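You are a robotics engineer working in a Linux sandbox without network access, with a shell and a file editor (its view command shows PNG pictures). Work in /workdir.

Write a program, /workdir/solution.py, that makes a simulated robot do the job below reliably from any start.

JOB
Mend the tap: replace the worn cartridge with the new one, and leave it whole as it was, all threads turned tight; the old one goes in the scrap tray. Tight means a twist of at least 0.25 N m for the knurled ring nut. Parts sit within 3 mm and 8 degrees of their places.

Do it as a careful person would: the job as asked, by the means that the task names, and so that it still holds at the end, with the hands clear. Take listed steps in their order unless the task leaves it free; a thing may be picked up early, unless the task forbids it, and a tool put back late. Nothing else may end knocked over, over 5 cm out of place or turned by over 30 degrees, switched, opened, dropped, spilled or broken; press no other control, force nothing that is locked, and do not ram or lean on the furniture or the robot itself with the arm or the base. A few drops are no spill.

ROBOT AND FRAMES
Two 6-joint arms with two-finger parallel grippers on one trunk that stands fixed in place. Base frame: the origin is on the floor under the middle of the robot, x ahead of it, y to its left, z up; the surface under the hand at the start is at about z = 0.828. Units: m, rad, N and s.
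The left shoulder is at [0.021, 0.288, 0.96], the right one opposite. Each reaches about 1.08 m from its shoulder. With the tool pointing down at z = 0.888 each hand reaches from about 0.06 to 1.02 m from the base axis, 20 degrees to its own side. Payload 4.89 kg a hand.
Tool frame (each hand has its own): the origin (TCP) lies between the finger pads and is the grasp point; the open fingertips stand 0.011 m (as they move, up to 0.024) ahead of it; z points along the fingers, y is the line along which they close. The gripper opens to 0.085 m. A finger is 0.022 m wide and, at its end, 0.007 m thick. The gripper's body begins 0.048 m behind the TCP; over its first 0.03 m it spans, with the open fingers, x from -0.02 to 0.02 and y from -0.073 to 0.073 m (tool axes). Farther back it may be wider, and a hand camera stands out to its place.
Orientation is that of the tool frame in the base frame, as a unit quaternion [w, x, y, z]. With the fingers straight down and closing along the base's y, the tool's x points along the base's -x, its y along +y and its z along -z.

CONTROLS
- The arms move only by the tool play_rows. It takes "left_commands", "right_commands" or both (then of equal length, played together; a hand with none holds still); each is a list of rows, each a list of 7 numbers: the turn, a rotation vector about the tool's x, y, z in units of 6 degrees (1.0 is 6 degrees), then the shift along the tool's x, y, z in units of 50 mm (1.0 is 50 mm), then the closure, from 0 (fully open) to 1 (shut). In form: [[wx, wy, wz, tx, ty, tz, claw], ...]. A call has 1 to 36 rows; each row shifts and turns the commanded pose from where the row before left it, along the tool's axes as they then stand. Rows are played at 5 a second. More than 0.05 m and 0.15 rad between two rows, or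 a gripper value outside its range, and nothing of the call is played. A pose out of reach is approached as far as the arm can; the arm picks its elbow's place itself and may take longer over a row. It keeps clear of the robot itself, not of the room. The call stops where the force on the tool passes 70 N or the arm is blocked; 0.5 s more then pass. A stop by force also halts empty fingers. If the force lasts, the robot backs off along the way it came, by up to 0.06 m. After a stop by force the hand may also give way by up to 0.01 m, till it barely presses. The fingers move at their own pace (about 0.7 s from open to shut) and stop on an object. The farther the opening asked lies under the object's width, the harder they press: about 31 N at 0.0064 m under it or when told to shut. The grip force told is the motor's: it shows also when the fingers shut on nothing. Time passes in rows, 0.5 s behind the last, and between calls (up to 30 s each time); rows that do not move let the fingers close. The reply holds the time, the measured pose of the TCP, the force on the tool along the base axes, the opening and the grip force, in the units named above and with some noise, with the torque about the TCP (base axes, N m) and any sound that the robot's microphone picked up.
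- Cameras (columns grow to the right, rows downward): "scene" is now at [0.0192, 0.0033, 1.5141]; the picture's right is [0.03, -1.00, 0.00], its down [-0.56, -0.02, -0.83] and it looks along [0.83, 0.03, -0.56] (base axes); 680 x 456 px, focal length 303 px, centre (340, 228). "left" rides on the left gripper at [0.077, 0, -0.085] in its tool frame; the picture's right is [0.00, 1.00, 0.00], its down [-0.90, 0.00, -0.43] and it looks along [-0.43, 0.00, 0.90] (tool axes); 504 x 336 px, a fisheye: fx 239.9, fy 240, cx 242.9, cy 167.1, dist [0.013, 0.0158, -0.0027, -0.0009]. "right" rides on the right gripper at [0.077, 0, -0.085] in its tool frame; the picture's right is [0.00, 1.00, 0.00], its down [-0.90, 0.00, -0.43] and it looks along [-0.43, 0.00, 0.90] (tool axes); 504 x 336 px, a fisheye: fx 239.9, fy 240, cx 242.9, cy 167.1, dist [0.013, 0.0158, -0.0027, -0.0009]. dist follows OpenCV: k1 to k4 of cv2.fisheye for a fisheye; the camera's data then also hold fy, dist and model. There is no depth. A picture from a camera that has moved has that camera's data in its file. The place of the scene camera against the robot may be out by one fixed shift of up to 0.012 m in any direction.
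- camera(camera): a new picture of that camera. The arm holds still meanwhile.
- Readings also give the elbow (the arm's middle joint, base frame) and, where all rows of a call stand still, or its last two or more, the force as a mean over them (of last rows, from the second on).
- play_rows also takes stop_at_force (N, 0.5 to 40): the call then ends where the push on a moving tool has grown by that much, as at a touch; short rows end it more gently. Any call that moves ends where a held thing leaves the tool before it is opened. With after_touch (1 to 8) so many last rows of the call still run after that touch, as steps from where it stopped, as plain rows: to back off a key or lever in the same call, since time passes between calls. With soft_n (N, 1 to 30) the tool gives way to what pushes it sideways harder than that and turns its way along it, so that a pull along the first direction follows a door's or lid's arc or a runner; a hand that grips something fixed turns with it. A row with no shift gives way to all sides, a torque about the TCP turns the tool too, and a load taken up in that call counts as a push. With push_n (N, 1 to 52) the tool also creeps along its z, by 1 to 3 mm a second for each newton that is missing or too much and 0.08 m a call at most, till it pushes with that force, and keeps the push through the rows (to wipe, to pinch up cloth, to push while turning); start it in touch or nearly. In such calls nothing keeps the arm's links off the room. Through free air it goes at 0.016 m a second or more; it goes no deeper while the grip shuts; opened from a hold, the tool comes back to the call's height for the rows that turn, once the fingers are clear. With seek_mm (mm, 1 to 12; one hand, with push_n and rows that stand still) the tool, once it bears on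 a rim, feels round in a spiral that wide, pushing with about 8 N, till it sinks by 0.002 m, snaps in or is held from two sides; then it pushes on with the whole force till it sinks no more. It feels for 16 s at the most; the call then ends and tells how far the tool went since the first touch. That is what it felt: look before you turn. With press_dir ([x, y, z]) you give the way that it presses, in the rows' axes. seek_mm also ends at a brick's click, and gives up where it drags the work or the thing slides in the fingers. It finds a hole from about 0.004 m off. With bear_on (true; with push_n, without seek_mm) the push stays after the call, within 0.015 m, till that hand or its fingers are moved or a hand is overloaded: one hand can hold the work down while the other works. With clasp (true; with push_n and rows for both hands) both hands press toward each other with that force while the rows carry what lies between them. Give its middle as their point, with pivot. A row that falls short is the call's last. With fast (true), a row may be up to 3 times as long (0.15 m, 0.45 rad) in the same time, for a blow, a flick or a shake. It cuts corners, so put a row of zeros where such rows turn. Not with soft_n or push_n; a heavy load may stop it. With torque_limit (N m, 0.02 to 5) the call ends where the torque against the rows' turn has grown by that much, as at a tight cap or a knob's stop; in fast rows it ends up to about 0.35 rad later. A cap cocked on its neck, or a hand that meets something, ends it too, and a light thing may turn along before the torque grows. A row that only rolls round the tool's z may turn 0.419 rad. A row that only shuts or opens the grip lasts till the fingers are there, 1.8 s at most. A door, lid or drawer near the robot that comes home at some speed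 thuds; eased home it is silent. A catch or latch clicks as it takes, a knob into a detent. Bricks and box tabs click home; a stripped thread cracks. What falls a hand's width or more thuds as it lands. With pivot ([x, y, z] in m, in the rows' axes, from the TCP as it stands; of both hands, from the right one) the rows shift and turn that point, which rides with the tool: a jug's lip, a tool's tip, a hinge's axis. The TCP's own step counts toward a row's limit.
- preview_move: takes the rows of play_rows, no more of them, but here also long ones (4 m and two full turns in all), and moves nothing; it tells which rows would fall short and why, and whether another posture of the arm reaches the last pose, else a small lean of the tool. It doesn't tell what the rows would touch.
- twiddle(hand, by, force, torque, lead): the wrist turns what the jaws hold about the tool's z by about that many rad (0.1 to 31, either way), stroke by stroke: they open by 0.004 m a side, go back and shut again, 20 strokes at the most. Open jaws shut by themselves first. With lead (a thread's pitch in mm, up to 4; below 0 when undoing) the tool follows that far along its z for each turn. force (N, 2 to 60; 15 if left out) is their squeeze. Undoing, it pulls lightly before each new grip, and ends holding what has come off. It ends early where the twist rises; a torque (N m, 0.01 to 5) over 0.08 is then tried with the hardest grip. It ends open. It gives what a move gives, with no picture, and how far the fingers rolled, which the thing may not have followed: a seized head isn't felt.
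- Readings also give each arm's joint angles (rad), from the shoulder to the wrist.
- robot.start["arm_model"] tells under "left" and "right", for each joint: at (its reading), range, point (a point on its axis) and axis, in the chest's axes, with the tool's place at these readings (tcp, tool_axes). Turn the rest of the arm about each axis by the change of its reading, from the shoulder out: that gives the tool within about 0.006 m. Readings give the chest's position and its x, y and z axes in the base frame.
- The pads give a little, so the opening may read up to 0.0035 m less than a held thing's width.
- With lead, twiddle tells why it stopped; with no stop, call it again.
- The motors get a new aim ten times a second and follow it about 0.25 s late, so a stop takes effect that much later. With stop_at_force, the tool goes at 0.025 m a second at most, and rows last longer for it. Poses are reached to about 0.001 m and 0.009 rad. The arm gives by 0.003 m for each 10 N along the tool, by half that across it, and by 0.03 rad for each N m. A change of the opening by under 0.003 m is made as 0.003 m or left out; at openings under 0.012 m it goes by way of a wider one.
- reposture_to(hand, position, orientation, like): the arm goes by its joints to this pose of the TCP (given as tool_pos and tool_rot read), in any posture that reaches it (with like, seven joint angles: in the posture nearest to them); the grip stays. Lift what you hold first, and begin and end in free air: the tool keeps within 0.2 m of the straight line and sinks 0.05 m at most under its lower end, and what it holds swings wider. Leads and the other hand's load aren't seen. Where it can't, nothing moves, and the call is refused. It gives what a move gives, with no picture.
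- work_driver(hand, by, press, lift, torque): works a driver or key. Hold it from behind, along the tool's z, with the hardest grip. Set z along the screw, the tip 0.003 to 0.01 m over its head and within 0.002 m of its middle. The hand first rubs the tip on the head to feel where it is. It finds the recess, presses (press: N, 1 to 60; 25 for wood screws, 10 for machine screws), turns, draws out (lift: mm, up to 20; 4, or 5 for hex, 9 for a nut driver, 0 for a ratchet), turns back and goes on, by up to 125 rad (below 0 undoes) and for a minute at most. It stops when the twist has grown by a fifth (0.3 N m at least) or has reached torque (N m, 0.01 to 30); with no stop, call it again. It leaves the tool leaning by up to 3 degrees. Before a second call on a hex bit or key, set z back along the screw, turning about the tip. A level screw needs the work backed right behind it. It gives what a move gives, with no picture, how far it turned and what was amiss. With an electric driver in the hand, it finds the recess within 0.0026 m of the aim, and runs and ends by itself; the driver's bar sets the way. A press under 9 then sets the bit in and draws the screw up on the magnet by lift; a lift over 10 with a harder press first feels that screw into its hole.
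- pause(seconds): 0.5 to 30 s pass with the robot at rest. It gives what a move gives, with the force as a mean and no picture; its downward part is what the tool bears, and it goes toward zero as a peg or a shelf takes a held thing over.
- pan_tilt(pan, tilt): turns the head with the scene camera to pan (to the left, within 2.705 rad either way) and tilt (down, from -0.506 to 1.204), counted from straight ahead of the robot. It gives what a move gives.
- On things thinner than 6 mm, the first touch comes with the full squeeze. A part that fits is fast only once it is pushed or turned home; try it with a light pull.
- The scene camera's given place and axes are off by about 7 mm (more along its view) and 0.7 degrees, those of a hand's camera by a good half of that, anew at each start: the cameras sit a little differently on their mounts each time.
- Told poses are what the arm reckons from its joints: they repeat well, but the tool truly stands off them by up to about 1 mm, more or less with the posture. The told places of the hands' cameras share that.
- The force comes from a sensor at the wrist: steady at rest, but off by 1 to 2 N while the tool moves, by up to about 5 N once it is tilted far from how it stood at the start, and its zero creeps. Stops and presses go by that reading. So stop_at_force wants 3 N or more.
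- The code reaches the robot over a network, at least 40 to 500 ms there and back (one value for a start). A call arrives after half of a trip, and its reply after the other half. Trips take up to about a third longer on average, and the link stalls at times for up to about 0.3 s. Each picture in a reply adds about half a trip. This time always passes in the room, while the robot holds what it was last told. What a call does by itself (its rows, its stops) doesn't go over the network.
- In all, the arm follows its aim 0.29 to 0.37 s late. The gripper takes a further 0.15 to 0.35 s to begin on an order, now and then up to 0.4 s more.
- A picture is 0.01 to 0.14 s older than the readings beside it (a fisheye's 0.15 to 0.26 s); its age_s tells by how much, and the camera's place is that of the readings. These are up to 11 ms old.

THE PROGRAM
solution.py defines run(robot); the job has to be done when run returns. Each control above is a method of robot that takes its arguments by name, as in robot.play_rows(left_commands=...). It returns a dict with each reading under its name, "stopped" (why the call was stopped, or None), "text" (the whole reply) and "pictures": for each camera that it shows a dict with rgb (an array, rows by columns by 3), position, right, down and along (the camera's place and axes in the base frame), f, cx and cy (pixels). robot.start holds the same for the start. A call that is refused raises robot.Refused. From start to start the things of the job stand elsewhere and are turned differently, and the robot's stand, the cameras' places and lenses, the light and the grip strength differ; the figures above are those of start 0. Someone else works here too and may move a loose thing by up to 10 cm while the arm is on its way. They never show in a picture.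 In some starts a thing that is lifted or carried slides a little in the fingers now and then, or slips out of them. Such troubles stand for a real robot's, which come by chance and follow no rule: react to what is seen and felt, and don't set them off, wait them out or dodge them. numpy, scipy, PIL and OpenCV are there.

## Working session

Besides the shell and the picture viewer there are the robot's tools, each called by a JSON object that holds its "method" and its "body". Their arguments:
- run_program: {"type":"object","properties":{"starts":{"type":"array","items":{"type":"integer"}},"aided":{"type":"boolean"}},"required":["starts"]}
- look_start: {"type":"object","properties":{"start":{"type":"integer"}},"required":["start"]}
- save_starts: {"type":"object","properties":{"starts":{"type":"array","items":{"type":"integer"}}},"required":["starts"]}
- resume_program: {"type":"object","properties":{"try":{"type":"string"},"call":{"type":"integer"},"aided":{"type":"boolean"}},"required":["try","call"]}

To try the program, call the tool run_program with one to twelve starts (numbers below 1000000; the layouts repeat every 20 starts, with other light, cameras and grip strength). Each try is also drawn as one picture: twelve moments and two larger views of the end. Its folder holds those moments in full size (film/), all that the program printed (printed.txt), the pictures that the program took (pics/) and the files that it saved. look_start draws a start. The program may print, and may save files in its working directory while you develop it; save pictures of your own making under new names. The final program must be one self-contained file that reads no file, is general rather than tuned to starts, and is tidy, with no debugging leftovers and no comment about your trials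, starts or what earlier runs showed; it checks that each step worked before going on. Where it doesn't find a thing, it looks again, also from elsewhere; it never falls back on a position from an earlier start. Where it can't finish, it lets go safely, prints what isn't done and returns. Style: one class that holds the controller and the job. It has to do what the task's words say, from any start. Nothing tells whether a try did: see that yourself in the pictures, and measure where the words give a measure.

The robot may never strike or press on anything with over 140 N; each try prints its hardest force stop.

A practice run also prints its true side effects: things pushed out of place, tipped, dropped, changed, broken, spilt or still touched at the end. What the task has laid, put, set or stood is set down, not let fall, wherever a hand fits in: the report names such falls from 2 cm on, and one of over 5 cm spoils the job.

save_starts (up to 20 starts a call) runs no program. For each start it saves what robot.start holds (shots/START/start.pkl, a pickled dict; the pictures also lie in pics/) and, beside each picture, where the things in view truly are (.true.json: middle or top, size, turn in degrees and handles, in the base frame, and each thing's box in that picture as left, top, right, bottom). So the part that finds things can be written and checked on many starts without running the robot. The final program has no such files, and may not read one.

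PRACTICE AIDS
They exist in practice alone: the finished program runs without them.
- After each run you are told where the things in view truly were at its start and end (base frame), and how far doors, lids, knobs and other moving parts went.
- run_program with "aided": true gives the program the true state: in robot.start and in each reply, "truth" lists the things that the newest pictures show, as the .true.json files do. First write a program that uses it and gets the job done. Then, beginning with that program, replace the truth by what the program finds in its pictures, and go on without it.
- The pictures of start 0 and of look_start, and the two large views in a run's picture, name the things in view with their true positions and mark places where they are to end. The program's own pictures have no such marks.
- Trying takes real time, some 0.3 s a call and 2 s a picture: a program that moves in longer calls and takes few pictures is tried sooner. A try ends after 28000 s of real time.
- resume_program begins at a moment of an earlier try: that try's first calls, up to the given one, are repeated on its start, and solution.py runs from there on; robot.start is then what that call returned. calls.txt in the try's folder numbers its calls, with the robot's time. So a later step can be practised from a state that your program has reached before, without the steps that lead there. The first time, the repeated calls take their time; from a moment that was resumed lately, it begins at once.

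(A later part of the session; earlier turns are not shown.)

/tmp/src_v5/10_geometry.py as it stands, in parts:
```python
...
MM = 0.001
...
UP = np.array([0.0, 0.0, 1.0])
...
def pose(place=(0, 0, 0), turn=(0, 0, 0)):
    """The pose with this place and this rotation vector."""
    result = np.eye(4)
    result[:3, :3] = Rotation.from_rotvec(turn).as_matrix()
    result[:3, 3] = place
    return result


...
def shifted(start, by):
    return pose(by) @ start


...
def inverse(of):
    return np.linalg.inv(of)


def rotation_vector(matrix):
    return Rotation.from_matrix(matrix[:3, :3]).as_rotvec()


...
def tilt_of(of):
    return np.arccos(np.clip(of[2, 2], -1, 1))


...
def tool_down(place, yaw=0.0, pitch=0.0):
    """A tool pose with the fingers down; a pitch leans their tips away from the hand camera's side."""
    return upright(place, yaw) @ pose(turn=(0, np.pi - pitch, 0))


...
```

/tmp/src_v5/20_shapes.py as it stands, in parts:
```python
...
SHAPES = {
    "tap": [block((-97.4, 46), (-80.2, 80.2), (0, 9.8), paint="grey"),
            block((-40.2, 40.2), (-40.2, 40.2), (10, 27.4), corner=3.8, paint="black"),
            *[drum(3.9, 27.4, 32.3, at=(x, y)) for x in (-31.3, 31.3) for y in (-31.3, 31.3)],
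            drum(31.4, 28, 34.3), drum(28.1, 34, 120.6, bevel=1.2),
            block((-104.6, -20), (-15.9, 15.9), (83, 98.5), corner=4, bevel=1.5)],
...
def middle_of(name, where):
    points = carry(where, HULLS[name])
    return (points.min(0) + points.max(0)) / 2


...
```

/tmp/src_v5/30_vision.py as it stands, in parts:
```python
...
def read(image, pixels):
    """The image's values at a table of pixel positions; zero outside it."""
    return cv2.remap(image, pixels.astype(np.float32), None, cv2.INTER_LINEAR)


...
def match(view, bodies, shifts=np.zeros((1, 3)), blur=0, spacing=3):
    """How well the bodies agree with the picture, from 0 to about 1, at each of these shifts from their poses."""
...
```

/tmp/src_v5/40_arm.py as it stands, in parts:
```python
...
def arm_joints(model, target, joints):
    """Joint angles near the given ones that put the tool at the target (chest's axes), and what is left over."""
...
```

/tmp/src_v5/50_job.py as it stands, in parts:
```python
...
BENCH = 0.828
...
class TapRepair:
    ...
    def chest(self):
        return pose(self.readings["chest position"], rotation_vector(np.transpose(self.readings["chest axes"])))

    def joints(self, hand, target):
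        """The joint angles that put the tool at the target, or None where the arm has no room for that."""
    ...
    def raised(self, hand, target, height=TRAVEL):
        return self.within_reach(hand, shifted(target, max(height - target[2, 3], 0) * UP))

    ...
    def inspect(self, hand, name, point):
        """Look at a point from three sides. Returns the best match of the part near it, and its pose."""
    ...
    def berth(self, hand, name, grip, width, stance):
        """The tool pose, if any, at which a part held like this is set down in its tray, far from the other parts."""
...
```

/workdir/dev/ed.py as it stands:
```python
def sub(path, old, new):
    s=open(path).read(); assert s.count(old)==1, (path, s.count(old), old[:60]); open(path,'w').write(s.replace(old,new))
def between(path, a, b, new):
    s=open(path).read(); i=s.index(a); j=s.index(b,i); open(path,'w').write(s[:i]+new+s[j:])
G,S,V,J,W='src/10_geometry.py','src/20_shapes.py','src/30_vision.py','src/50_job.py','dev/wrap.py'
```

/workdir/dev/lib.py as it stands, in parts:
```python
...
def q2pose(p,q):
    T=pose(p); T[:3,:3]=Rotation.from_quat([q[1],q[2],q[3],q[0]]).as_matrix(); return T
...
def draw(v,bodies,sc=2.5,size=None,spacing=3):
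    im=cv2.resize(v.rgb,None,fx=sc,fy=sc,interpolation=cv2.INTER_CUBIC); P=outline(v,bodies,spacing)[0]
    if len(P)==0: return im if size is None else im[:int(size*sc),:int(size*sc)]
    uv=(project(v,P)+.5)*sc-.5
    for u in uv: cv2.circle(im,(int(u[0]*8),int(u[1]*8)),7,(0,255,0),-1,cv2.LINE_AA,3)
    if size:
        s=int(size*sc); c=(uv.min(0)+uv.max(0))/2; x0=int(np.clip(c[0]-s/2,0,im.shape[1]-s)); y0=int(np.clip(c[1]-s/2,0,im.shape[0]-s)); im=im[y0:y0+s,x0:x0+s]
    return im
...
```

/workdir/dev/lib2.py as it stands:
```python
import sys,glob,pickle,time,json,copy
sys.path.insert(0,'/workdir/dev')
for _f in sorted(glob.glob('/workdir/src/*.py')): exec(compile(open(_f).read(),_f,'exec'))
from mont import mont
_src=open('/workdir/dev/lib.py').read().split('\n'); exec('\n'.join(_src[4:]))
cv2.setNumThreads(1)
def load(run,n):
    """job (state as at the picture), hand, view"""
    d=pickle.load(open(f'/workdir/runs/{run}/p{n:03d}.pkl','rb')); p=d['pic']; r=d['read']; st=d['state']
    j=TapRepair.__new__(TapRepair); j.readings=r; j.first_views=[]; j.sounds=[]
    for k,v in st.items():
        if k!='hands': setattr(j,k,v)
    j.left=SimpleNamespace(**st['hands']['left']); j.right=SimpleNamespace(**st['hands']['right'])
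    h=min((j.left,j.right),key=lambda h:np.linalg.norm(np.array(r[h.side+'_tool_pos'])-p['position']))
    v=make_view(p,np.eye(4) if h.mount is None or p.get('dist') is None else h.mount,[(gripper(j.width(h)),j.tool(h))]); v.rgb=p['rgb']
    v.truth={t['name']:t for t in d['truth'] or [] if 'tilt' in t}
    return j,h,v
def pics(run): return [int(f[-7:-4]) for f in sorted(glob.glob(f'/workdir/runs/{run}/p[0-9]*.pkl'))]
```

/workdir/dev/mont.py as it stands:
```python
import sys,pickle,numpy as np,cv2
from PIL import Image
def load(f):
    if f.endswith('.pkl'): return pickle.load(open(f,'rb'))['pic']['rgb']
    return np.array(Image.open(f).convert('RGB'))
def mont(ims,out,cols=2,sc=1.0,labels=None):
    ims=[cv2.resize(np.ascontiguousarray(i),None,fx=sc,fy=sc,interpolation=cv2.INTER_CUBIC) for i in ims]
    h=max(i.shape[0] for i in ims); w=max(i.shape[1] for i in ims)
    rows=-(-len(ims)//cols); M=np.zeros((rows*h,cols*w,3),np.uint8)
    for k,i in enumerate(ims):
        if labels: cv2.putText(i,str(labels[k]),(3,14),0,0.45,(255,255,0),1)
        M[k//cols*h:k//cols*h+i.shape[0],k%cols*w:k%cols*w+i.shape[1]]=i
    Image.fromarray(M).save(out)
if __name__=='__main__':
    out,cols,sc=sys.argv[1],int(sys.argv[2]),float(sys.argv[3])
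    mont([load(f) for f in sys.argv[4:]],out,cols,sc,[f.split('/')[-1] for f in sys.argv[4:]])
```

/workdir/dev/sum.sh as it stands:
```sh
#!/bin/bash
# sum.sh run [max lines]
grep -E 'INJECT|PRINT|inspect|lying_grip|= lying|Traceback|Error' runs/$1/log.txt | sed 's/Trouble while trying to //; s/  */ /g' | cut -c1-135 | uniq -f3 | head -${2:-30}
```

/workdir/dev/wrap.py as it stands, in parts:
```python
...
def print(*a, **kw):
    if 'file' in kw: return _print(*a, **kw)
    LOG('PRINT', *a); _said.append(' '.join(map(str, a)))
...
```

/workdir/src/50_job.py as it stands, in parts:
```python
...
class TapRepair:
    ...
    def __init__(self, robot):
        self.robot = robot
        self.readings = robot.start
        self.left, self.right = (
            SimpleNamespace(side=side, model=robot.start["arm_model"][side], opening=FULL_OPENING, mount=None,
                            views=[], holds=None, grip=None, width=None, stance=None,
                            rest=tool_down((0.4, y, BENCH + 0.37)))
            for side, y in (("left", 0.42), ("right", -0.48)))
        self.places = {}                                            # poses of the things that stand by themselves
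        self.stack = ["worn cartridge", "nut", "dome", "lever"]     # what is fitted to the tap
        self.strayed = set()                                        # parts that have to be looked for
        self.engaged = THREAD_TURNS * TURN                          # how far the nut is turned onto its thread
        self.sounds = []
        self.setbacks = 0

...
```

{"method": "run_program", "body": {"starts": [2,14,16], "aided": true}}

```text
start 2: the program ran to its end; ended at 1056 s after 556 calls; force stops 0; side effects: none; picture: runs/029_start2/film.png
truly, at the start (base frame, m): spare mixer tap middle [0.663, 0.047, 0.895], turned -113.0 degrees; new cartridge middle [0.692, 0.23, 0.868], turned -135.0 degrees; cover dome middle [0.692, 0.035, 0.964], turned -113.0 degrees; tap lever middle [0.662, 0.048, 0.999], turned -113.0 degrees; scrap tray top [0.666, -0.15, 0.832], turned -85.0 degrees; tap parts tray middle [0.663, 0.31, 0.834], turned -90.0 degrees; scrap tray middle [0.666, -0.15, 0.843], turned -85.0 degrees
truly, at the end (base frame, m): spare mixer tap middle [0.663, 0.047, 0.895], turned -113.0 degrees; new cartridge middle [0.602, 0.217, 0.868], turned -150.0 degrees; knurled ring nut middle [0.608, 0.298, 0.84], turned 135.0 degrees; cover dome middle [0.698, 0.245, 0.847], turned 4.0 degrees; tap lever middle [0.695, 0.347, 0.849], turned -121.0 degrees; worn cartridge middle [0.69, 0.035, 0.964], turned -113.0 degrees; scrap tray top [0.666, -0.15, 0.832], turned -85.0 degrees
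truly, parts that move: battery tester test button slides from 0 (shut) to 3 (open) mm: -0 at the start, -0 to -0 on the way, -0 at the end; ultraviolet box lid turns from 0 (shut) to 100 (open) degrees: -0 at the start, -0 to -0 on the way, -0 at the end; top centre bench drawer slides from 0 (shut) to 380 (open) mm: 0 at the start, 0 to 0 on the way, 0 at the end; wax warmer heat dial turns from 0 (shut) to 180 (open) degrees: 0 at the start, 0 to 0 on the way, 0 at the end; ultrasonic cleaner start button slides from 0 (shut) to 3 (open) mm: -0 at the start, -0 to -0 on the way, -0 at the end; middle centre bench drawer slides from 0 (shut) to 380 (open) mm: 0 at the start, 0 to 0 on the way, 0 at the end; scent diffuser mist button slides from 0 (shut) to 3 (open) mm: -0 at the start, -0 to -0 on the way, -0 at the end
t 1056.0 calls 556 cpu 84 troubles 3 RECOVERED nut err [ 0.5 -0.3  0. ] yaw -166.3 tilt 0.0/0

start 14: the program ran to its end; ended at 1241 s after 611 calls; force stops 0; side effects: none; picture: runs/029_start14/film.png
truly, at the start (base frame, m): spare mixer tap middle [0.612, -0.062, 0.895], turned -67.0 degrees; new cartridge middle [0.64, 0.149, 0.868], turned -55.0 degrees; cover dome middle [0.641, -0.051, 0.964], turned -67.0 degrees; tap lever middle [0.611, -0.063, 0.999], turned -67.0 degrees; scrap tray top [0.591, -0.298, 0.832], turned -72.0 degrees; tap parts tray middle [0.62, 0.225, 0.834], turned -93.0 degrees; scrap tray middle [0.591, -0.298, 0.843], turned -72.0 degrees; reading glasses middle [0.81, 0.05, 0.849], turned -78.0 degrees; measuring jug middle [0.84, 0.27, 0.9], turned 110.0 degrees; rechargeable battery middle [0.78, -0.25, 0.853], turned -80.0 degrees
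truly, at the end (base frame, m): spare mixer tap middle [0.612, -0.062, 0.895], turned -67.0 degrees; new cartridge middle [0.555, 0.14, 0.868], turned -153.0 degrees; knurled ring nut middle [0.586, 0.218, 0.84], turned 75.0 degrees; cover dome middle [0.671, 0.177, 0.847], turned -111.0 degrees; tap lever middle [0.599, 0.295, 0.849], turned -94.0 degrees; worn cartridge middle [0.639, -0.051, 0.964], turned -67.0 degrees; scrap tray top [0.591, -0.298, 0.832], turned -72.0 degrees; mixer tap leaflet middle [0.604, 0.65, 0.961], turned -89.0 degrees; scrap tray middle [0.591, -0.298, 0.843], turned -72.0 degrees
truly, parts that move: battery tester test button slides from 0 (shut) to 3 (open) mm: -0 at the start, -0 to -0 on the way, -0 at the end; scent diffuser mist button slides from 0 (shut) to 3 (open) mm: -0 at the start, -0 to -0 on the way, -0 at the end; ultraviolet box lid turns from 0 (shut) to 100 (open) degrees: -0 at the start, -0 to -0 on the way, -0 at the end; ultraviolet box start button slides from 0 (shut) to 3 (open) mm: -0 at the start, -0 to -0 on the way, -0 at the end; top centre bench drawer slides from 0 (shut) to 380 (open) mm: 0 at the start, 0 to 0 on the way, 0 at the end; wax warmer heat dial turns from 0 (shut) to 180 (open) degrees: 0 at the start, 0 to 0 on the way, 0 at the end; ultrasonic cleaner start button slides from 0 (shut) to 3 (open) mm: -0 at the start, -0 to -0 on the way, -0 at the end; wax warmer lid turns from 0 (shut) to 100 (open) degrees: -0 at the start, -0 to -0 on the way, -0 at the end
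t 1240.8 calls 611 cpu 73 troubles 3 RECOVERED nut err [-0.4  0.3  0. ] yaw -168.5 tilt 0.0/0

start 16: the program ran to its end; ended at 1127 s after 608 calls; force stops 1, the hardest at 76 N; side effects: mx nut is still touched; picture: runs/029_start16/film.png
truly, at the start (base frame, m): spare mixer tap middle [0.559, 0.025, 0.895], turned -88.0 degrees; new cartridge middle [0.498, 0.203, 0.868], turned -92.0 degrees; cover dome middle [0.59, 0.026, 0.964], turned -88.0 degrees; tap lever middle [0.557, 0.025, 0.999], turned -88.0 degrees; scrap tray top [0.548, -0.219, 0.832], turned -86.0 degrees; tap parts tray middle [0.552, 0.281, 0.834], turned -92.0 degrees; scrap tray middle [0.548, -0.219, 0.843], turned -86.0 degrees; rechargeable battery middle [0.73, -0.2, 0.853], turned -80.0 degrees; measuring jug middle [0.79, 0.32, 0.9], turned 110.0 degrees; rechargeable battery middle [0.75, -0.165, 0.853], turned -80.0 degrees; battery tester test button middle [0.746, -0.284, 0.851], slid to -0.0 (shut 0.0, open 0.003); silver ring middle [0.73, -0.04, 0.832], turned -90.0 degrees; battery tester middle [0.78, -0.28, 0.848], turned -84.0 degrees; reading glasses middle [0.76, 0.1, 0.849], turned -78.0 degrees
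truly, at the end (base frame, m): spare mixer tap middle [0.559, 0.025, 0.895], turned -88.0 degrees; new cartridge middle [0.49, 0.191, 0.868], turned -124.0 degrees; knurled ring nut middle [0.515, 0.274, 1.035], turned 100.0 degrees; cover dome middle [0.603, 0.233, 0.847], turned 15.0 degrees; tap lever middle [0.529, 0.35, 0.849], turned -92.0 degrees; worn cartridge middle [0.588, 0.026, 0.964], turned -88.0 degrees; scrap tray top [0.548, -0.219, 0.832], turned -86.0 degrees; tap parts tray middle [0.553, 0.281, 0.834], turned -92.0 degrees; measuring jug middle [0.79, 0.32, 0.9], turned 110.0 degrees; reading glasses middle [0.76, 0.1, 0.849], turned -78.0 degrees; wax disc middle [0.75, 0.51, 0.836], turned -80.0 degrees; top centre bench drawer middle [0.65, 0.202, 0.682], slid to 0.0 (shut 0.0, open 0.38); brass bangle middle [0.865, 0.18, 0.832], turned -90.0 degrees; wax disc middle [0.82, 0.5, 0.836], turned -80.0 degrees; mixer tap leaflet middle [0.56, 0.718, 0.961], turned -95.0 degrees; silver ring middle [0.73, -0.04, 0.832], turned -90.0 degrees
truly, parts that move: battery tester test button slides from 0 (shut) to 3 (open) mm: -0 at the start, -0 to -0 on the way, -0 at the end; ultraviolet box lid turns from 0 (shut) to 100 (open) degrees: -0 at the start, -0 to -0 on the way, -0 at the end; ultraviolet box start button slides from 0 (shut) to 3 (open) mm: -0 at the start, -0 to -0 on the way, -0 at the end; top right bench drawer slides from 0 (shut) to 380 (open) mm: 0 at the start, 0 to 0 on the way, 0 at the end; top centre bench drawer slides from 0 (shut) to 380 (open) mm: 0 at the start, 0 to 0 on the way, 0 at the end; wax warmer heat dial turns from 0 (shut) to 180 (open) degrees: 0 at the start, 0 to 0 on the way, 0 at the end; middle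 centre bench drawer slides from 0 (shut) to 380 (open) mm: 0 at the start, 0 to 0 on the way, 0 at the end; ultrasonic cleaner start button slides from 0 (shut) to 3 (open) mm: -0 at the start, -0 to -0 on the way, -0 at the end
t 1126.9 calls 608 cpu 70 troubles 15 LOST nut err [   2.8   -2.6 -195. ] yaw -42.2 tilt 180.0/177
```

```bash
cd /workdir; for r in 029_start2 029_start14 029_start16; do echo == $r; dev/sum.sh $r 30; done
```

```text
== 029_start2
 76 t132 INJECT laid new cartridge
 92 t161 = inspect left new cartridge at [697.8 247. 847. ] q0.52 err [ 0.1 1.3 -1.4] yaw -6.8 tilt 90.4/90 cpu7
 92 t161 > lying_grip left new cartridge
157 t278 PRINT RECOVERED new cartridge err [ 0. -0.8 0. ] yaw -0.6 tilt 0.0/0
201 t351 INJECT laid lever
218 t379 = inspect left lever at [682.2 233. 847. ] q0.56 err [ 0.7 -1.1 0. ] yaw 0.3 tilt 5.9/0 cpu8
243 t426 PRINT RECOVERED lever err [ 1.3 -0.6 0.5] yaw -0.2 tilt 0.0/0
289 t503 INJECT laid dome
306 t534 = inspect left dome at [653.5 281.5 847. ] q0.49 err [-1.4 -0.8 0.5] yaw 34.2 tilt 178.4/180 cpu13
306 t534 > lying_grip left dome
372 t664 PRINT RECOVERED dome err [-0.1 -0.4 0.5] yaw -34.1 tilt 0.0/0
421 t794 > lying_grip left nut
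470 t886 PRINT fake the nut is not where it was
487 t915 = inspect left nut at [607.8 298. 847. ] q0.49 err [ 0.5 -0.8 -0.2] yaw 166.0 tilt 179.5/180 cpu16
487 t915 > lying_grip left nut
551 t1048 PRINT RECOVERED nut err [ 0.5 -0.3 0. ] yaw -166.3 tilt 0.0/0
== 029_start14
 70 t141 INJECT laid new cartridge
 87 t169 = inspect left new cartridge at [686.3 179.2 847. ] q0.55 err [-1. 1.6 -1.5] yaw 6.6 tilt 89.5/90 cpu7
 87 t169 > lying_grip left new cartridge
153 t295 PRINT RECOVERED new cartridge err [-0.1 -0.5 0. ] yaw 0.1 tilt 0.0/0
200 t379 INJECT laid lever
217 t407 = inspect left lever at [627.1 248.9 847. ] q0.62 err [ 1. -0.2 -0. ] yaw 0.5 tilt 177.4/176 cpu10
217 t407 > lying_grip left lever
283 t549 PRINT RECOVERED lever err [-0.5 0.2 0.5] yaw 0.4 tilt 0.0/0
328 t633 INJECT laid dome
345 t666 = inspect left dome at [662.2 170. 847. ] q0.51 err [-0.9 -0.1 0.3] yaw 46.9 tilt 179.1/180 cpu9
345 t666 > lying_grip left dome
409 t802 PRINT RECOVERED dome err [ 0.1 -0.2 0.5] yaw -42.3 tilt 0.0/0
456 t939 > lying_grip left nut
539 t1097 = inspect left nut at [583.9 215.5 847. ] q0.51 err [ 0.1 -0.6 -0.4] yaw 167.1 tilt 179.5/180 cpu5
539 t1097 > lying_grip left nut
606 t1231 PRINT RECOVERED nut err [-0.4 0.3 0. ] yaw -168.5 tilt 0.0/0
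== 029_start16
 74 t135 INJECT laid new cartridge
 91 t162 = inspect left new cartridge at [590.5 281.8 847. ] q0.55 err [ 0.5 0.7 -1.7] yaw 173.1 tilt 89.2/90 cpu7
 91 t162 > lying_grip left new cartridge
155 t283 PRINT RECOVERED new cartridge err [ 1.7 -0.3 0. ] yaw 0.1 tilt 0.0/0
197 t356 PRINT lay: the left hand fell short of its aim
230 t415 INJECT laid lever
247 t446 = inspect left lever at [597.4 327.3 847. ] q0.63 err [2.7 1. 0.6] yaw 2.0 tilt 4.5/0 cpu10
274 t500 PRINT RECOVERED lever err [0.9 0.3 0.5] yaw -0.4 tilt 0.0/0
315 t575 PRINT lay: the left hand fell short of its aim
334 t608 = inspect left dome at [590.2 241.9 847. ] q0.52 err [ 1.2 -0.5 7.2] yaw 12.5 tilt 1.6/180 cpu5
353 t649 INJECT laid dome
370 t683 = inspect left dome at [595.9 263.8 847. ] q0.50 err [ 1.7 -0.5 -0.2] yaw -72.7 tilt 169.0/169 cpu5
370 t683 > lying_grip left dome
436 t815 PRINT RECOVERED dome err [0.9 0.2 0.5] yaw 72.6 tilt 0.0/0
485 t951 > lying_grip left nut
522 t1025 PRINT fake the right hand fell short of its aim
530 t1034 PRINT recover nut: the right hand fell short of its aim
608 t1127 PRINT LOST nut err [ 2.8 -2.6 -195. ] yaw -42.2 tilt 180.0/177
```

```bash
cd /workdir; awk '$1>=485 && $1<=545' runs/029_start16/log.txt | cut -c1-200; python dev/events.py runs/029_start16 | tail -8 | cut -c1-200
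```

```text
485 t951  . l 2 stop_a=18 at [517.8 271.6 978.9] F [ 0.1 -0.3 -1.2] Tz 0.0 w65.2  
485 t951  > pick_up left nut
485 t951   > lying_grip left nut
487 t953   . l 2 at [ 517.6  271.2 1051.9] F [-0.5 -0.5 -1. ] Tz 0.0 w65.2  
488 t956   . l 11 at [ 518.1  271.4 1051.8] F [-0.2 -0.7 -1.1] Tz 0.0 w65.2  
489 t958   . l 4 at [517.2 271.2 931.8] F [-0.1 -0.3 -0.5] Tz 0.01 w65.2  
490 t959   . l 1 at [518.1 271.2 906.5] F [-0.1 -0.4 -0.4] Tz 0.01 w65.2  
491 t962   . l 2 stop_a=8 at [518.  271.2 856.7] F [-0.1 -0.6 -0.9] Tz 0.01 w65.2  
493 t966   . l 5 stop_a=8 at [517.8 271.4 868.2] F [-0.1 -0.8 -1.8] Tz -0.01 w48.8  
494 t968   . l 2 stop_a=10 at [517.8 271.2 892.6] F [ 0.  -0.6 -1.7] Tz -0.01 w48.8  
495 t969   . l 2 stop_a=10 at [517.3 271.3 916.9] F [-0.4 -0.1 -1.9] Tz -0.01 w48.8  
495 t969   > stand_up nut
497 t971    = measure_grip left nut q0.26 grip [-0.   0.1  8. ] [0. 0.] err [0.3 0.3 0.7] yaw 71.8 tilt 179.8/0 PRIOR [0.3 0.3 0.2] yaw 71.8 tilt 179.8/0 cpu0
499 t975    . l 7 at [ 517.5  272.  1051.5] F [-0.3  0.  -1.7] Tz 0.0 w48.8  
500 t983    . l 36 at [ 551.5  209.4 1163.2] F [-2.  -1.8 -1.7] Tz 0.28 w48.8  
501 t984    . l 5 at [ 555.8  200.6 1178.9] F [-2.2 -2.2 -1.9] Tz 0.36 w48.8  
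503 t986    = measure_grip left nut q0.28 grip [-0.   0.1  7.9] [0. 0.] err [0.9 2.  0.7] yaw 16.8 tilt 101.3/79 PRIOR [0.9 1.9 0.6] yaw 16.8 tilt 101.3/79 cpu0
504 t990    . r 16 at [ 555.6   88.5 1192.2] F [ 1.9 -1.8  1.3] Tz 0.32 w65.2  
505 t994    . r 2 stop_a=8 at [ 556.7  166.5 1177.1] F [ 1.9 -1.7  1.6] Tz 0.31 w65.2  
508 t1000    . l 8 at [ 556.4  279.5 1194.8] F [-2.5 -3.1 -0.9] Tz 0.4 w65.2  
509 t1003    . r 8 at [ 556.5   88.1 1193.1] F [ 2.1 -1.1  0.7] Tz 0.33 w48.8  
509 t1003    > put_down right
510 t1004     . l 1 at [ 556.4  279.3 1194.8] F [-2.3 -2.7 -1.1] Tz 0.39 w65.2  
511 t1010     . l 25 at [ 400.4  420.1 1198.2] F [ 0.  -0.8 -0.7] Tz 0.0 w65.2  
512 t1014     . r 16 at [ 515.2  274.2 1052.8] F [-0.6  0.3  0.8] Tz 0.0 w48.8  
513 t1015     . r 2 at [ 513.9  273.9 1017.1] F [ 0.2 -0.7  0.3] Tz 0.01 w48.8  
515 t1016     = measure_grip right nut q0.34 grip [-5.6  0.1 27.5] [22.3 -0. ] err [-1.2  0.4 -3.2] yaw -67.3 tilt 23.0/158 PRIOR [-1.2  0.5 -1. ] yaw -67.3 tilt 23.0/158 cpu0
515 t1016     = measure parts tray True q0.73 err [-0.3  1.2  0.5] yaw 0.4 tilt 0.0/0 cpu0
516 t1018     . r 2 at [ 514.   274.2 1051.9] F [0.  0.1 0.7] Tz -0.02 w48.8  
517 t1020     . r 3 at [ 510.8  276.4 1052.3] F [-0.6 -0.6  0.9] Tz 0.06 w48.8  
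518 t1021     . r 1 at [ 510.8  276.2 1052.2] F [-0.6 -0.6  0.9] Tz 0.06 w48.8  
519 t1022     . r 1 at [ 510.8  276.2 1052.2] F [-0.7 -0.7  0.8] Tz 0.05 w48.8  
520 t1023     . r 5 at [ 510.8  276.2 1052.2] F [-0.6 -0.6  0.9] Tz 0.05 w48.8  
521 t1024     . r 5 at [ 510.8  276.2 1052.2] F [-0.6 -0.6  0.8] Tz 0.06 w48.8  
522 t1025     . r 5 at [ 510.8  276.2 1052.2] F [-0.4 -0.4  1.1] Tz 0.04 w48.8  
522 t1025     !! the right hand fell short of its aim
522 t1025  PRINT fake the right hand fell short of its aim
522 t1025  > put_down right
523 t1026   . r 3 at [ 511.1  276.4 1053. ] F [-0.5 -0.6  0.7] Tz -0.02 w48.8  
524 t1028   . r 2 at [ 510.7  276.4 1017.6] F [0.1 0.7 1.5] Tz 0.0 w48.8  
526 t1029   = measure_grip right nut q0.33 grip [-5.6  0.2 28. ] [22.3 -0. ] err [-1.2  0.3 -3.2] yaw -67.8 tilt 23.1/158 PRIOR [-1.2  0.4 -2.8] yaw -67.8 tilt 23.1/158 cpu0
526 t1029   = measure parts tray True q0.77 err [-0.3  0.9  0.5] yaw 0.4 tilt 0.0/0 cpu0
527 t1031   . r 2 at [ 510.9  276.1 1051.8] F [0.2 0.1 0.5] Tz -0.02 w48.8  
528 t1032   . r 3 at [ 511.1  276.5 1053. ] F [ 0.  -0.4  0.7] Tz 0.02 w48.8  
529 t1033   . r 1 at [ 511.   276.5 1052.5] F [-0.6 -0.1  1. ] Tz 0.02 w48.8  
530 t1034   . r 1 at [ 511.1  276.5 1052.6] F [-0.5  0.1  0.9] Tz 0.02 w48.8  
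530 t1034   !! the right hand fell short of its aim
530 t1034  PRINT Trouble while trying to recover nut: the right hand fell short of its aim
530 t1034  > put_down right
531 t1036   . r 3 at [ 510.6  276.2 1052.5] F [-0.3 -0.5  0.6] Tz -0.01 w48.8  
532 t1037   . r 2 at [ 510.4  275.9 1016.8] F [ 0.3 -0.7  0.6] Tz 0.0 w48.8  
534 t1038   = measure_grip right nut q0.34 grip [-5.7  0.2 28.4] [22.3 -0. ] err [-1.7  0.3 -4.2] yaw -67.8 tilt 22.8/158 PRIOR [-1.7  0.2 -3.9] yaw -67.8 tilt 22.8/158 cpu0
534 t1038   = measure parts tray True q0.74 err [0.  1.2 0.5] yaw 0.3 tilt 0.0/0 cpu0
535 t1040   . r 2 at [ 510.7  276.2 1052.1] F [-0.3  0.1  0.6] Tz -0.02 w48.8  
536 t1042   . r 3 at [ 511.4  276.7 1051.7] F [-0.3 -0.5  0.8] Tz 0.05 w48.8  
537 t1043   . r 1 at [ 511.4  276.6 1051.7] F [-0.4 -0.7  0.7] Tz 0.06 w48.8  
538 t1044   . r 1 at [ 511.4  276.6 1051.6] F [-0.5 -0.6  1. ] Tz 0.06 w48.8  
538 t1044   !! the right hand fell short of its aim
538 t1044  PRINT Trouble while trying to recover nut: the right hand fell short of its aim
538 t1044  > put_down right
539 t1046   . r 3 at [ 510.4  276.5 1053.1] F [-0.6  0.3  0.4] Tz -0.01 w48.8  
540 t1047   . r 2 at [ 510.8  276.6 1017.6] F [-0.4 -0.4  0.2] Tz 0.01 w48.8  
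542 t1048   = measure_grip right nut q0.33 grip [-5.7  0.1 28. ] [22.3 -0. ] err [-1.2  0.9 -3.1] yaw -67.8 tilt 22.6/158 PRIOR [-1.2  0.9 -3.4] yaw -67.8 tilt 22.6/158 cpu0
542 t1048   = measure parts tray True q0.74 err [-0.2  1.2  0.5] yaw 0.3 tilt 0.0/0 cpu0
543 t1050   . r 2 at [ 511.3  277.  1051.7] F [ 0.2 -1.  -0.1] Tz -0.03 w48.8  
544 t1052   . r 3 at [ 511.   276.6 1052.5] F [-0.6 -0.3  0.3] Tz 0.04 w48.8  
545 t1053   . r 1 at [ 511.1  276.5 1052.4] F [-0.3 -0.3  0.3] Tz 0.04 w48.8  
  t 1089-1090 knurled ring nut [0.51, 0.277, 1.034, 98.0, 158] -> [0.514, 0.274, 1.036, 100.0, 177] | in R [-0.8  0.3 17. ] -48 -> [-1.2  0.3 17.3] -46 w 0.0488
  t 1092-1094 knurled ring nut [0.515, 0.274, 1.036, 100.0, 177] -> [0.51, 0.278, 1.035, 98.0, 158] | in R [-0.8 -0.2 17.3] -46 -> [-1.6 -0.  17.2] -48 w 0.0488
  t 1098-1100 knurled ring nut [0.51, 0.277, 1.035, 98.0, 158] -> [0.515, 0.274, 1.036, 100.0, 177] | in R [-1.  -0.3 16.9] -49 -> [-0.9 -0.7 16.9] -46 w 0.0488
  t 1102-1103 knurled ring nut [0.515, 0.274, 1.036, 100.0, 177] -> [0.51, 0.277, 1.035, 98.0, 158] | in R [-1.1 -0.7 16.9] -46 -> [-0.9  0.3 17.2] -48 w 0.0488
  t 1108-1109 knurled ring nut [0.51, 0.278, 1.034, 98.0, 158] -> [0.514, 0.274, 1.036, 100.0, 178] | in R [-1.3 -0.3 17.5] -48 -> [-1.5  0.4 17.1] -46 w 0.0488
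  t 1114-1116 knurled ring nut [0.515, 0.274, 1.036, 100.0, 178] -> [0.51, 0.277, 1.035, 98.0, 158] | in R [-0.8 -0.1 17.2] -46 -> [-1.2 -0.1 17.5] -49 w 0.0488
  t 1120-1122 knurled ring nut [0.511, 0.277, 1.034, 98.0, 158] -> [0.515, 0.275, 1.036, 100.0, 177] | in R [-1.1 -0.4 17.7] -48 -> [-0.8 -0.5 16.8] -46 w 0.0488
   298:pop 520:pop
```

```bash
cd /workdir; awk '$1>=308 && $1<=356' runs/029_start16/log.txt | cut -c1-170; awk '$1>=192 && $1<=199' runs/029_start16/log.txt | cut -c1-170
```

```text
309 t559   . l 5 stop_a=20 at [603.5 232.7 868.1] F [-0.2 -0.5 -0.8] Tz -0.01 w56.0  
310 t560   . l 2 stop_a=10 at [603.5 232.7 892.4] F [-0.5 -0.1 -1. ] Tz -0.01 w56.0  
311 t562   . l 2 stop_a=10 at [604.4 232.8 915.9] F [-0.4 -0.2 -1.5] Tz -0.02 w56.0  
312 t565  . l 7 at [ 603.8  232.8 1051.9] F [ 0.  -0.2 -1. ] Tz -0.01 w56.0  
313 t570  . l 25 at [ 582.6  235.5 1052. ] F [ 0.7 -2.4 -1.4] Tz 0.42 w56.0  
314 t572  . l 4 at [582.7 234.6 977.7] F [ 1.2 -2.6 -1.1] Tz 0.47 w56.0  
315 t575  . l 9 at [581.  237.4 924.2] F [ 2.6 -4.1 -2.8] Tz 0.6 w56.0 the force on the tool passed its l 
315 t575  PRINT Trouble while trying to lay: the left hand fell short of its aim
316 t576  . l 2 stop_a=18 at [581.1 237.2 924.1] F [ 1.6 -1.5  1.9] Tz 0.39 w56.0 the force on the tool changed by a 
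318 t581  . l 2 stop_a=18 at [581.1 236.6 979.8] F [ 0.9 -2.8 -1.4] Tz 0.46 w72.0  
318 t581  > pick_up left dome
318 t581   > find left dome
320 t584     . l 2 at [ 579.9  236.6 1051.6] F [ 1.4 -2.7 -1.2] Tz 0.48 w85.1  
321 t588     . l 17 at [ 591.3  270.8 1052.8] F [-1.  -1.1 -0.6] Tz 0.04 w85.1  
322 t590     . l 3 at [590.7 271.5 942. ] F [-0.4 -1.1  0.1] Tz 0.02 w85.1  
325 t593     . l 3 at [ 590.6  271.7 1052.1] F [-1.  -1.1 -1.3] Tz 0.04 w85.1  
326 t597     . l 16 at [ 563.9  227.5 1052.1] F [ 0.3 -1.1 -0.7] Tz 0.06 w85.1  
327 t598     . l 3 at [564.9 227.4 942.6] F [ 0.5 -1.2 -0.5] Tz 0.07 w85.1  
330 t601     . l 3 at [ 564.9  227.5 1052.5] F [ 0.4 -0.7 -1.1] Tz 0.03 w85.1  
331 t605     . l 15 at [ 615.8  227.6 1051.4] F [-0.7  0.2  0. ] Tz -0.03 w85.1  
332 t606     . l 3 at [615.2 226.4 942.4] F [-0.4  0.1  0.1] Tz -0.02 w85.1  
334 t608    = inspect left dome at [590.2 241.9 847. ] q0.52 err [ 1.2 -0.5  7.2] yaw 12.5 tilt 1.6/180 cpu5
336 t615   . l 3 at [ 615.3  226.5 1052. ] F [-0.8  0.2 -0.7] Tz -0.04 w72.0  
337 t619   . l 13 at [ 544.3  219.3 1052.1] F [ 0.3 -0.1 -0.4] Tz -0.01 w72.0  
338 t620   . l 3 at [544.  218.2 937.7] F [-0.4 -0.5  0.1] Tz 0.0 w72.0  
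340 t621   = measure dome True q0.44 err [ 1.5 -0.4  7.2] yaw 12.5 tilt 1.6/180 cpu0
341 t623   . l 1 at [544.3 219.  913. ] F [ 0.1 -0.5  0.2] Tz 0.0 w72.0  
342 t626   . l 2 stop_a=8 at [544.6 219.1 862.9] F [-0.4 -0.4 -0.5] Tz 0.0 w72.0  
344 t630   . l 5 stop_a=20 at [544.3 218.8 874.4] F [ 0.  -0.5 -1.2] Tz -0.02 w56.8  
345 t631   . l 2 stop_a=10 at [544.2 219.1 899.3] F [ 0.  -0.4 -1.3] Tz -0.02 w56.8  
346 t633   . l 2 stop_a=10 at [544.8 218.8 923. ] F [ 0.2 -0.4 -0.8] Tz -0.01 w56.8  
347 t635  . l 7 at [ 544.6  219.1 1051.6] F [-0.2 -0.5 -1. ] Tz -0.01 w56.8  
348 t640  . l 18 at [ 585.7  268.2 1052.5] F [-0.5 -3.9 -1.8] Tz 0.63 w56.8  
349 t642  . l 4 at [586.3 267.  977.5] F [-0.3 -3.8 -1.1] Tz 0.61 w56.8  
350 t644  . l 9 at [586.9 267.9 877.6] F [ 0.5 -3.9 -1. ] Tz 0.59 w56.8  
352 t648  . l 6 at [550.3 281.  917.9] F [ 0.9 -3.9 -1.5] Tz 0.55 w72.8  
353 t649  . l 2 at [549.8 281.  998.4] F [ 0.5 -3.3 -1.7] Tz 0.5 w72.8  
353 t649  INJECT laid dome
354 t652  . l 2 stop_a=18 at [ 550.1  281.  1042. ] F [ 0.  -4.1 -1.7] Tz 0.62 w72.8  
354 t652  > pick_up left dome
354 t652   > find left dome
356 t655     . l 1 at [ 550.6  281.2 1052. ] F [-0.4 -4.1 -1.6] Tz 0.64 w84.7  
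192 t344   . l 2 stop_a=10 at [562.6 349.  893.2] F [-0.2 -0.5 -1.8] Tz -0.01 w41.6  
193 t346   . l 2 stop_a=10 at [563.2 348.9 917.8] F [-0.4  0.  -1.6] Tz -0.02 w41.6  
194 t348  . l 7 at [ 563.7  348.2 1052.4] F [ 0.1 -0.1 -2. ] Tz 0.0 w41.6  
195 t353  . l 17 at [ 590.5  301.6 1051.4] F [ 1.3 -1.7 -1.2] Tz 0.38 w41.6  
196 t354  . l 2 at [ 591.3  300.9 1018. ] F [ 1.1 -2.2 -1.7] Tz 0.45 w41.6  
197 t356  . l 9 at [583.4 302.  997.4] F [ 1.3 -2.3 -2.3] Tz 0.45 w41.6 the arm was blocked (forearm on so 
197 t356  PRINT Trouble while trying to lay: the left hand fell short of its aim
198 t359  . l 2 stop_a=18 at [ 582.7  302.2 1042. ] F [ 1.5 -2.5 -1.9] Tz 0.51 w41.6  
198 t359  > put_down left
199 t360   . l 1 at [ 582.9  302.1 1052.4] F [ 0.8 -2.2 -1.8] Tz 0.42 w41.6  
```

```bash
cd /workdir; export OMP_NUM_THREADS=1 OPENBLAS_NUM_THREADS=1; cat > /tmp/t.py <<'EOF'
exec(open('/workdir/dev/lib2.py').read())
j,h,v=load('029_start16',526)
print(h.side,j.readings['right_joint angles'],np.array(h.model['range']).T)
t=j.berth(h,'nut',h.grip,h.width,h.stance); print(t, j.joints(h,t))
for z in (0,.05,.1,.15,.2): print(z,j.joints(h,shifted(t,z*UP)))
w=j.raised(h,j.raised(h,t,t[2,3]+.1)); print(w,j.joints(h,w))
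for l in open('/workdir/runs/029_start16/truth.jsonl'):
    r=json.loads(l)
    if r['n'] in (527,528,529,530):
        T=q2pose(r['R'],r['Rq']); print(r['n'],np.degrees(rotation_vector(w@inverse(T))),(w[:3,3]-T[:3,3])*1000, arm_joints(h.model,inverse(j.chest())@T,j.readings['right_joint angles']))
EOF
python /tmp/t.py
```

```text
right [0.833, 0.883, 0.0, 0.611, 1.491, 1.567, -1.717] [[-2.97 -1.66  0.    0.03 -1.15 -2.97 -3.05]
 [ 2.97  1.95  0.    2.86  4.76  2.97  3.05]]
[[ 0.77 -0.56  0.32  0.51]
 [-0.51 -0.83 -0.22  0.28]
 [ 0.39 -0.   -0.92  0.86]
 [ 0.    0.    0.    1.  ]] [ 0.95  0.97  0.    0.9   1.89  1.97 -1.61]
0 [ 0.95  0.97  0.    0.9   1.89  1.97 -1.61]
0.05 [ 0.95  0.94  0.    0.84  1.79  1.97 -1.61]
0.1 [ 0.95  0.91  0.    0.76  1.68  1.97 -1.61]
0.15 [ 0.95  0.9   0.    0.64  1.56  1.97 -1.61]
0.2 [ 0.95  0.92  0.    0.48  1.42  1.97 -1.61]
[[ 0.77 -0.56  0.32  0.51]
 [-0.51 -0.83 -0.22  0.28]
 [ 0.39 -0.   -0.92  1.05]
 [ 0.    0.    0.    1.  ]] [ 0.95  0.92  0.    0.51  1.44  1.97 -1.61]
527 [-12.72 -19.29   0.16] [0.   0.31 0.2 ] (array([ 0.83,  0.9 ,  0.  ,  0.48,  1.38,  1.57, -1.72]), np.float64(6.320247011106581e-05))
528 [-1.81 -3.6   0.11] [-0.2  -0.09 -1.  ] (array([ 0.93,  0.93,  0.  ,  0.48,  1.41,  1.9 , -1.62]), np.float64(2.4265928618529326e-06))
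529 [-1.8  -3.11  0.2 ] [-0.1  -0.09 -0.5 ] (array([ 0.93,  0.92,  0.  ,  0.49,  1.42,  1.91, -1.62]), np.float64(2.2791094253418817e-06))
530 [-1.8  -3.11  0.2 ] [-0.2  -0.09 -0.6 ] (array([ 0.93,  0.92,  0.  ,  0.49,  1.42,  1.91, -1.62]), np.float64(2.2946779636885637e-06))
```

```bash
cd /workdir; ls shots | head -30 | tr '\n' ' '; python - <<'EOF'
import json,glob,numpy as np
tops={}
for f in glob.glob('shots/*/pics/*scene*.true.json'):
    d=json.load(open(f)); d=d if isinstance(d,list) else d.get('things',d)
    for t in d:
        if 'centre' in t and 'size' in t:
            z=t['centre'][2]+t['size'][2]/2
            if z>1.0: tops.setdefault(t['name'],[]).append([*t['centre'],z])
for k,v in tops.items(): v=np.array(v); print(k,len(v),v.min(0).round(2),v.max(0).round(2))
EOF
```

```text
0 1 10 11 12 13 14 15 16 17 18 19 2 3 4 5 6 7 8 9 tap lever 20 [ 0.5  -0.1   1.    1.02] [0.74 0.13 1.   1.02]
mixer tap leaflet 1 [0.56 0.71 0.96 1.09] [0.56 0.71 0.96 1.09]
```

View /workdir/runs/029_start16/film.png

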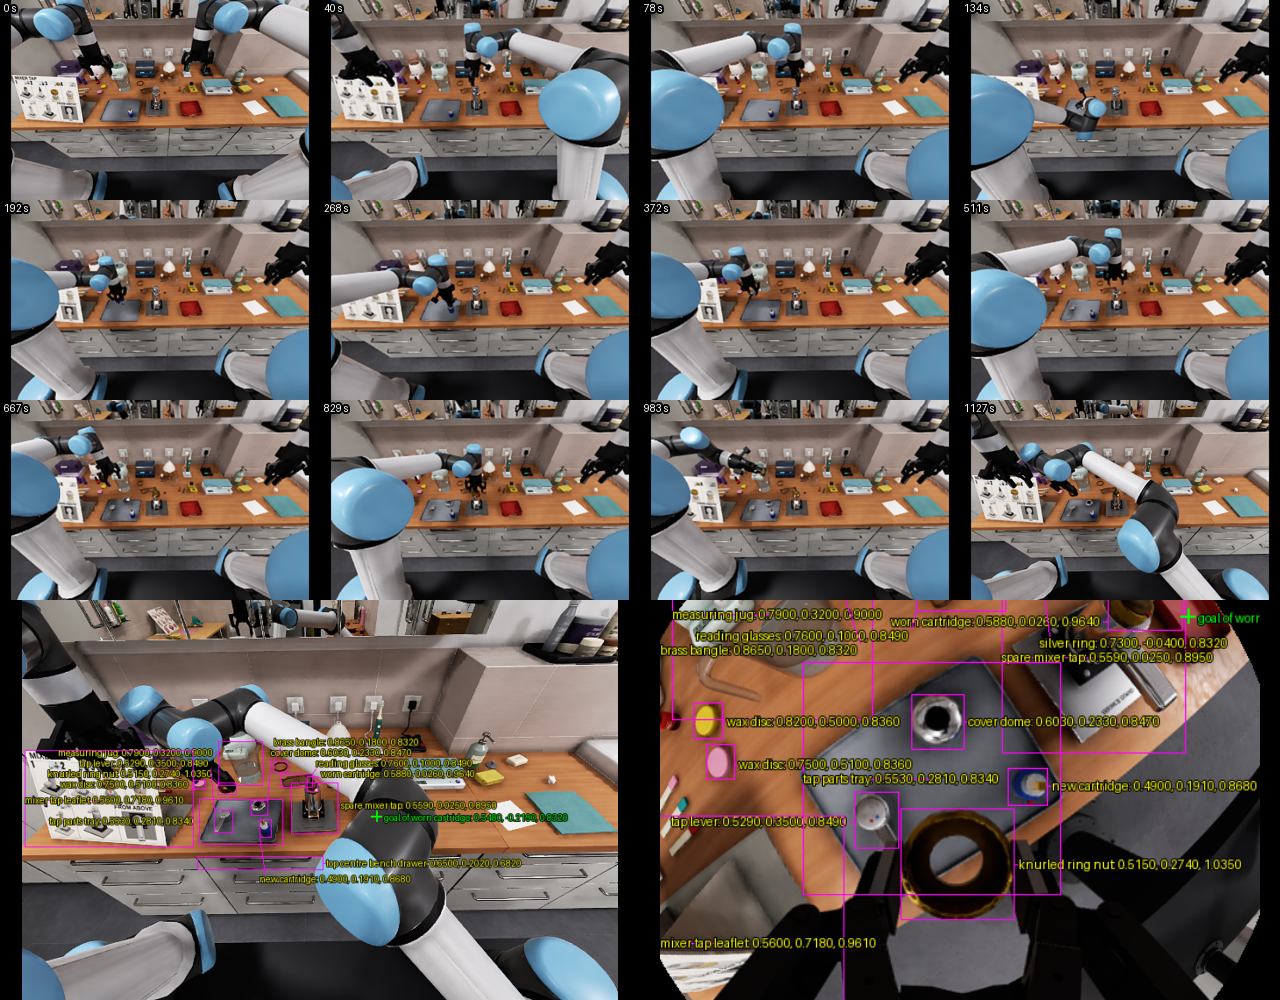

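```bash
cd /workdir; export OMP_NUM_THREADS=1 OPENBLAS_NUM_THREADS=1; cat > /tmp/t.py <<'EOF'
exec(open('/workdir/dev/lib2.py').read())
j,h,v=load('029_start16',526)
for hand,s in ((j.left,1),(j.right,-1)):
    for p in ((.4,.42),(.3,.55),(.25,.58),(.2,.58),(.2,.65),(.15,.62)):
        print(hand.side,p,j.joints(hand,tool_down((p[0],p[1]*s,BENCH+.37))))
for k in range(20):
    st=pickle.load(open(f'/workdir/shots/{k}/start.pkl','rb')); print(k,st['chest position'],st['left_elbow'],end='; ')
EOF
python /tmp/t.py
```

```text
left (0.4, 0.42) [-0.41 -0.41  0.    1.75  1.34  1.57 -0.41]
left (0.3, 0.55) [-1.01 -0.58  0.    1.83  1.25  1.57 -1.01]
left (0.25, 0.58) [-1.27 -0.65  0.    1.85  1.2   1.57 -1.27]
left (0.2, 0.58) [-1.53 -0.75  0.    1.87  1.13  1.57 -1.53]
left (0.2, 0.65) [-1.54 -0.59  0.    1.83  1.24  1.57 -1.54]
left (0.15, 0.62) [-1.8  -0.73  0.    1.87  1.14  1.57 -1.8 ]
right (0.4, 0.42) [-0.4  -0.41  0.    1.75  1.34  1.57 -0.4 ]
right (0.3, 0.55) [-1.01 -0.58  0.    1.83  1.25  1.57 -1.01]
right (0.25, 0.58) [-1.27 -0.65  0.    1.85  1.2   1.57 -1.27]
right (0.2, 0.58) [-1.53 -0.75  0.    1.87  1.13  1.57 -1.53]
right (0.2, 0.65) [-1.54 -0.59  0.    1.83  1.24  1.57 -1.54]
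right (0.15, 0.62) [-1.8  -0.73  0.    1.87  1.14  1.57 -1.8 ]
0 [-0.0, -0.0001, 0.9599] [0.0219, 0.424, 1.3831]; 1 [-0.0001, 0.0001, 0.96] [0.0058, 0.426, 1.3818]; 2 [-0.0, 0.0001, 0.96] [0.03, 0.4149, 1.384]; 3 [0.0, -0.0001, 0.9598] [0.0241, 0.4099, 1.383]; 4 [0.0002, 0.0001, 0.9601] [0.0539, 0.412, 1.3852]; 5 [0.0, -0.0, 0.9601] [0.0932, 0.4042, 1.3839]; 6 [-0.0001, 0.0001, 0.96] [0.0031, 0.4141, 1.3811]; 7 [-0.0001, -0.0001, 0.9599] [0.0431, 0.4151, 1.385]; 8 [0.0001, 0.0001, 0.96] [0.038, 0.4252, 1.384]; 9 [0.0001, 0.0001, 0.9601] [0.014, 0.4249, 1.3829]; 10 [0.0, 0.0001, 0.9601] [0.018, 0.4348, 1.3831]; 11 [0.0, -0.0001, 0.96] [0.025, 0.4241, 1.3839]; 12 [0.0, -0.0, 0.96] [-0.012, 0.4289, 1.3791]; 13 [-0.0001, -0.0, 0.9598] [0.0199, 0.434, 1.3831]; 14 [-0.0001, 0.0001, 0.96] [0.1099, 0.3981, 1.382]; 15 [0.0001, -0.0, 0.9599] [0.012, 0.4142, 1.382]; 16 [-0.0001, -0.0001, 0.96] [0.0212, 0.4121, 1.383]; 17 [0.0001, -0.0, 0.9599] [0.0871, 0.4063, 1.3839]; 18 [0.0001, 0.0, 0.9599] [0.0459, 0.4121, 1.3852]; 19 [0.0001, 0.0, 0.9601] [-0.0089, 0.4111, 1.3791]; 
```

```bash
cd /workdir; export OMP_NUM_THREADS=1 OPENBLAS_NUM_THREADS=1; cat > /tmp/e.py <<'EOF'
exec(open('dev/ed.py').read())
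sub(J, '''                            rest=tool_down((0.4, y, BENCH + 0.37)))
            for side, y in (("left", 0.42), ("right", -0.48)))''', '''                            rest=tool_down((0.33, y, BENCH + 0.44)))
            for side, y in (("left", 0.66), ("right", -0.66)))''')
EOF
python /tmp/e.py; cat > /tmp/t.py <<'EOF'
exec(open('/workdir/dev/lib2.py').read())
j,h,v=load('029_start16',526)
print(j.joints(j.left,tool_down((.33,.66,BENCH+.44))),j.joints(j.right,tool_down((.33,-.66,BENCH+.44))))
ims=[]
for n in (328,331,334):
    pass
L=[load('029_start16',k) for k in pics('029_start16') if 322<k<=334]; j,h,_=L[-1]; vs=[x[2] for x in L]; q=list(vs)
j.travel=j.set_opening=lambda *a:None; j.choose=lambda *a:(1 if q else None); j.look=lambda h:q.pop(0)
_l=locate
def locate(*a):
    f=_l(*a); print([(round(float(s),2),round(np.degrees(tilt_of(w))),round((middle_of('dome',w)[2]-BENCH)/MM,1)) for s,w in f]); return f
s,w=j.inspect(h,'dome',np.array([590.2,241.9,847])*MM); print(s,vs[-1].truth['cover dome'])
t=vs[-1].truth['cover dome']; T=pose(np.array(t['centre'])+[0,0,.0155],(np.pi,0,0))
print([match(v,[(SHAPES['dome'],T)]) for v in vs])
mont([draw(v,[(SHAPES['dome'],x)],3,130) for x in (w,T) for v in vs],'/workdir/view/a.png',3)
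EOF
python /tmp/t.py
```

```text
[-1.11 -0.31  0.    1.5   1.19  1.57 -1.11] [-1.11 -0.31  0.    1.5   1.19  1.57 -1.11]
[(0.34, 51, np.float64(29.6)), (0.36, 50, np.float64(26.3)), (0.5, 34, np.float64(26.2)), (0.37, 43, np.float64(32.1)), (0.42, 19, np.float64(25.7)), (0.48, 34, np.float64(26.3)), (0.45, 4, np.float64(26.6)), (0.41, 19, np.float64(25.6)), (0.45, 6, np.float64(26.6)), (0.46, 33, np.float64(25.9))]
[(0.56, 179, np.float64(19.2)), (0.41, 25, np.float64(24.2)), (0.41, 17, np.float64(27.2)), (0.41, 17, np.float64(27.1)), (0.43, 16, np.float64(26.2)), (0.47, 17, np.float64(27.0)), (0.41, 24, np.float64(24.4)), (0.42, 19, np.float64(25.7)), (0.43, 14, np.float64(26.3)), (0.46, 9, np.float64(26.6))]
0.5618203015141744 {'name': 'cover dome', 'centre': [0.543, 0.219, 0.847], 'size': [0.056, 0.056, 0.031], 'yaw': 109.0, 'tilt': 180, 'foot_top_z': [0.832, 0.863]}
[array([0.56]), array([0.54]), array([0.57])]
```

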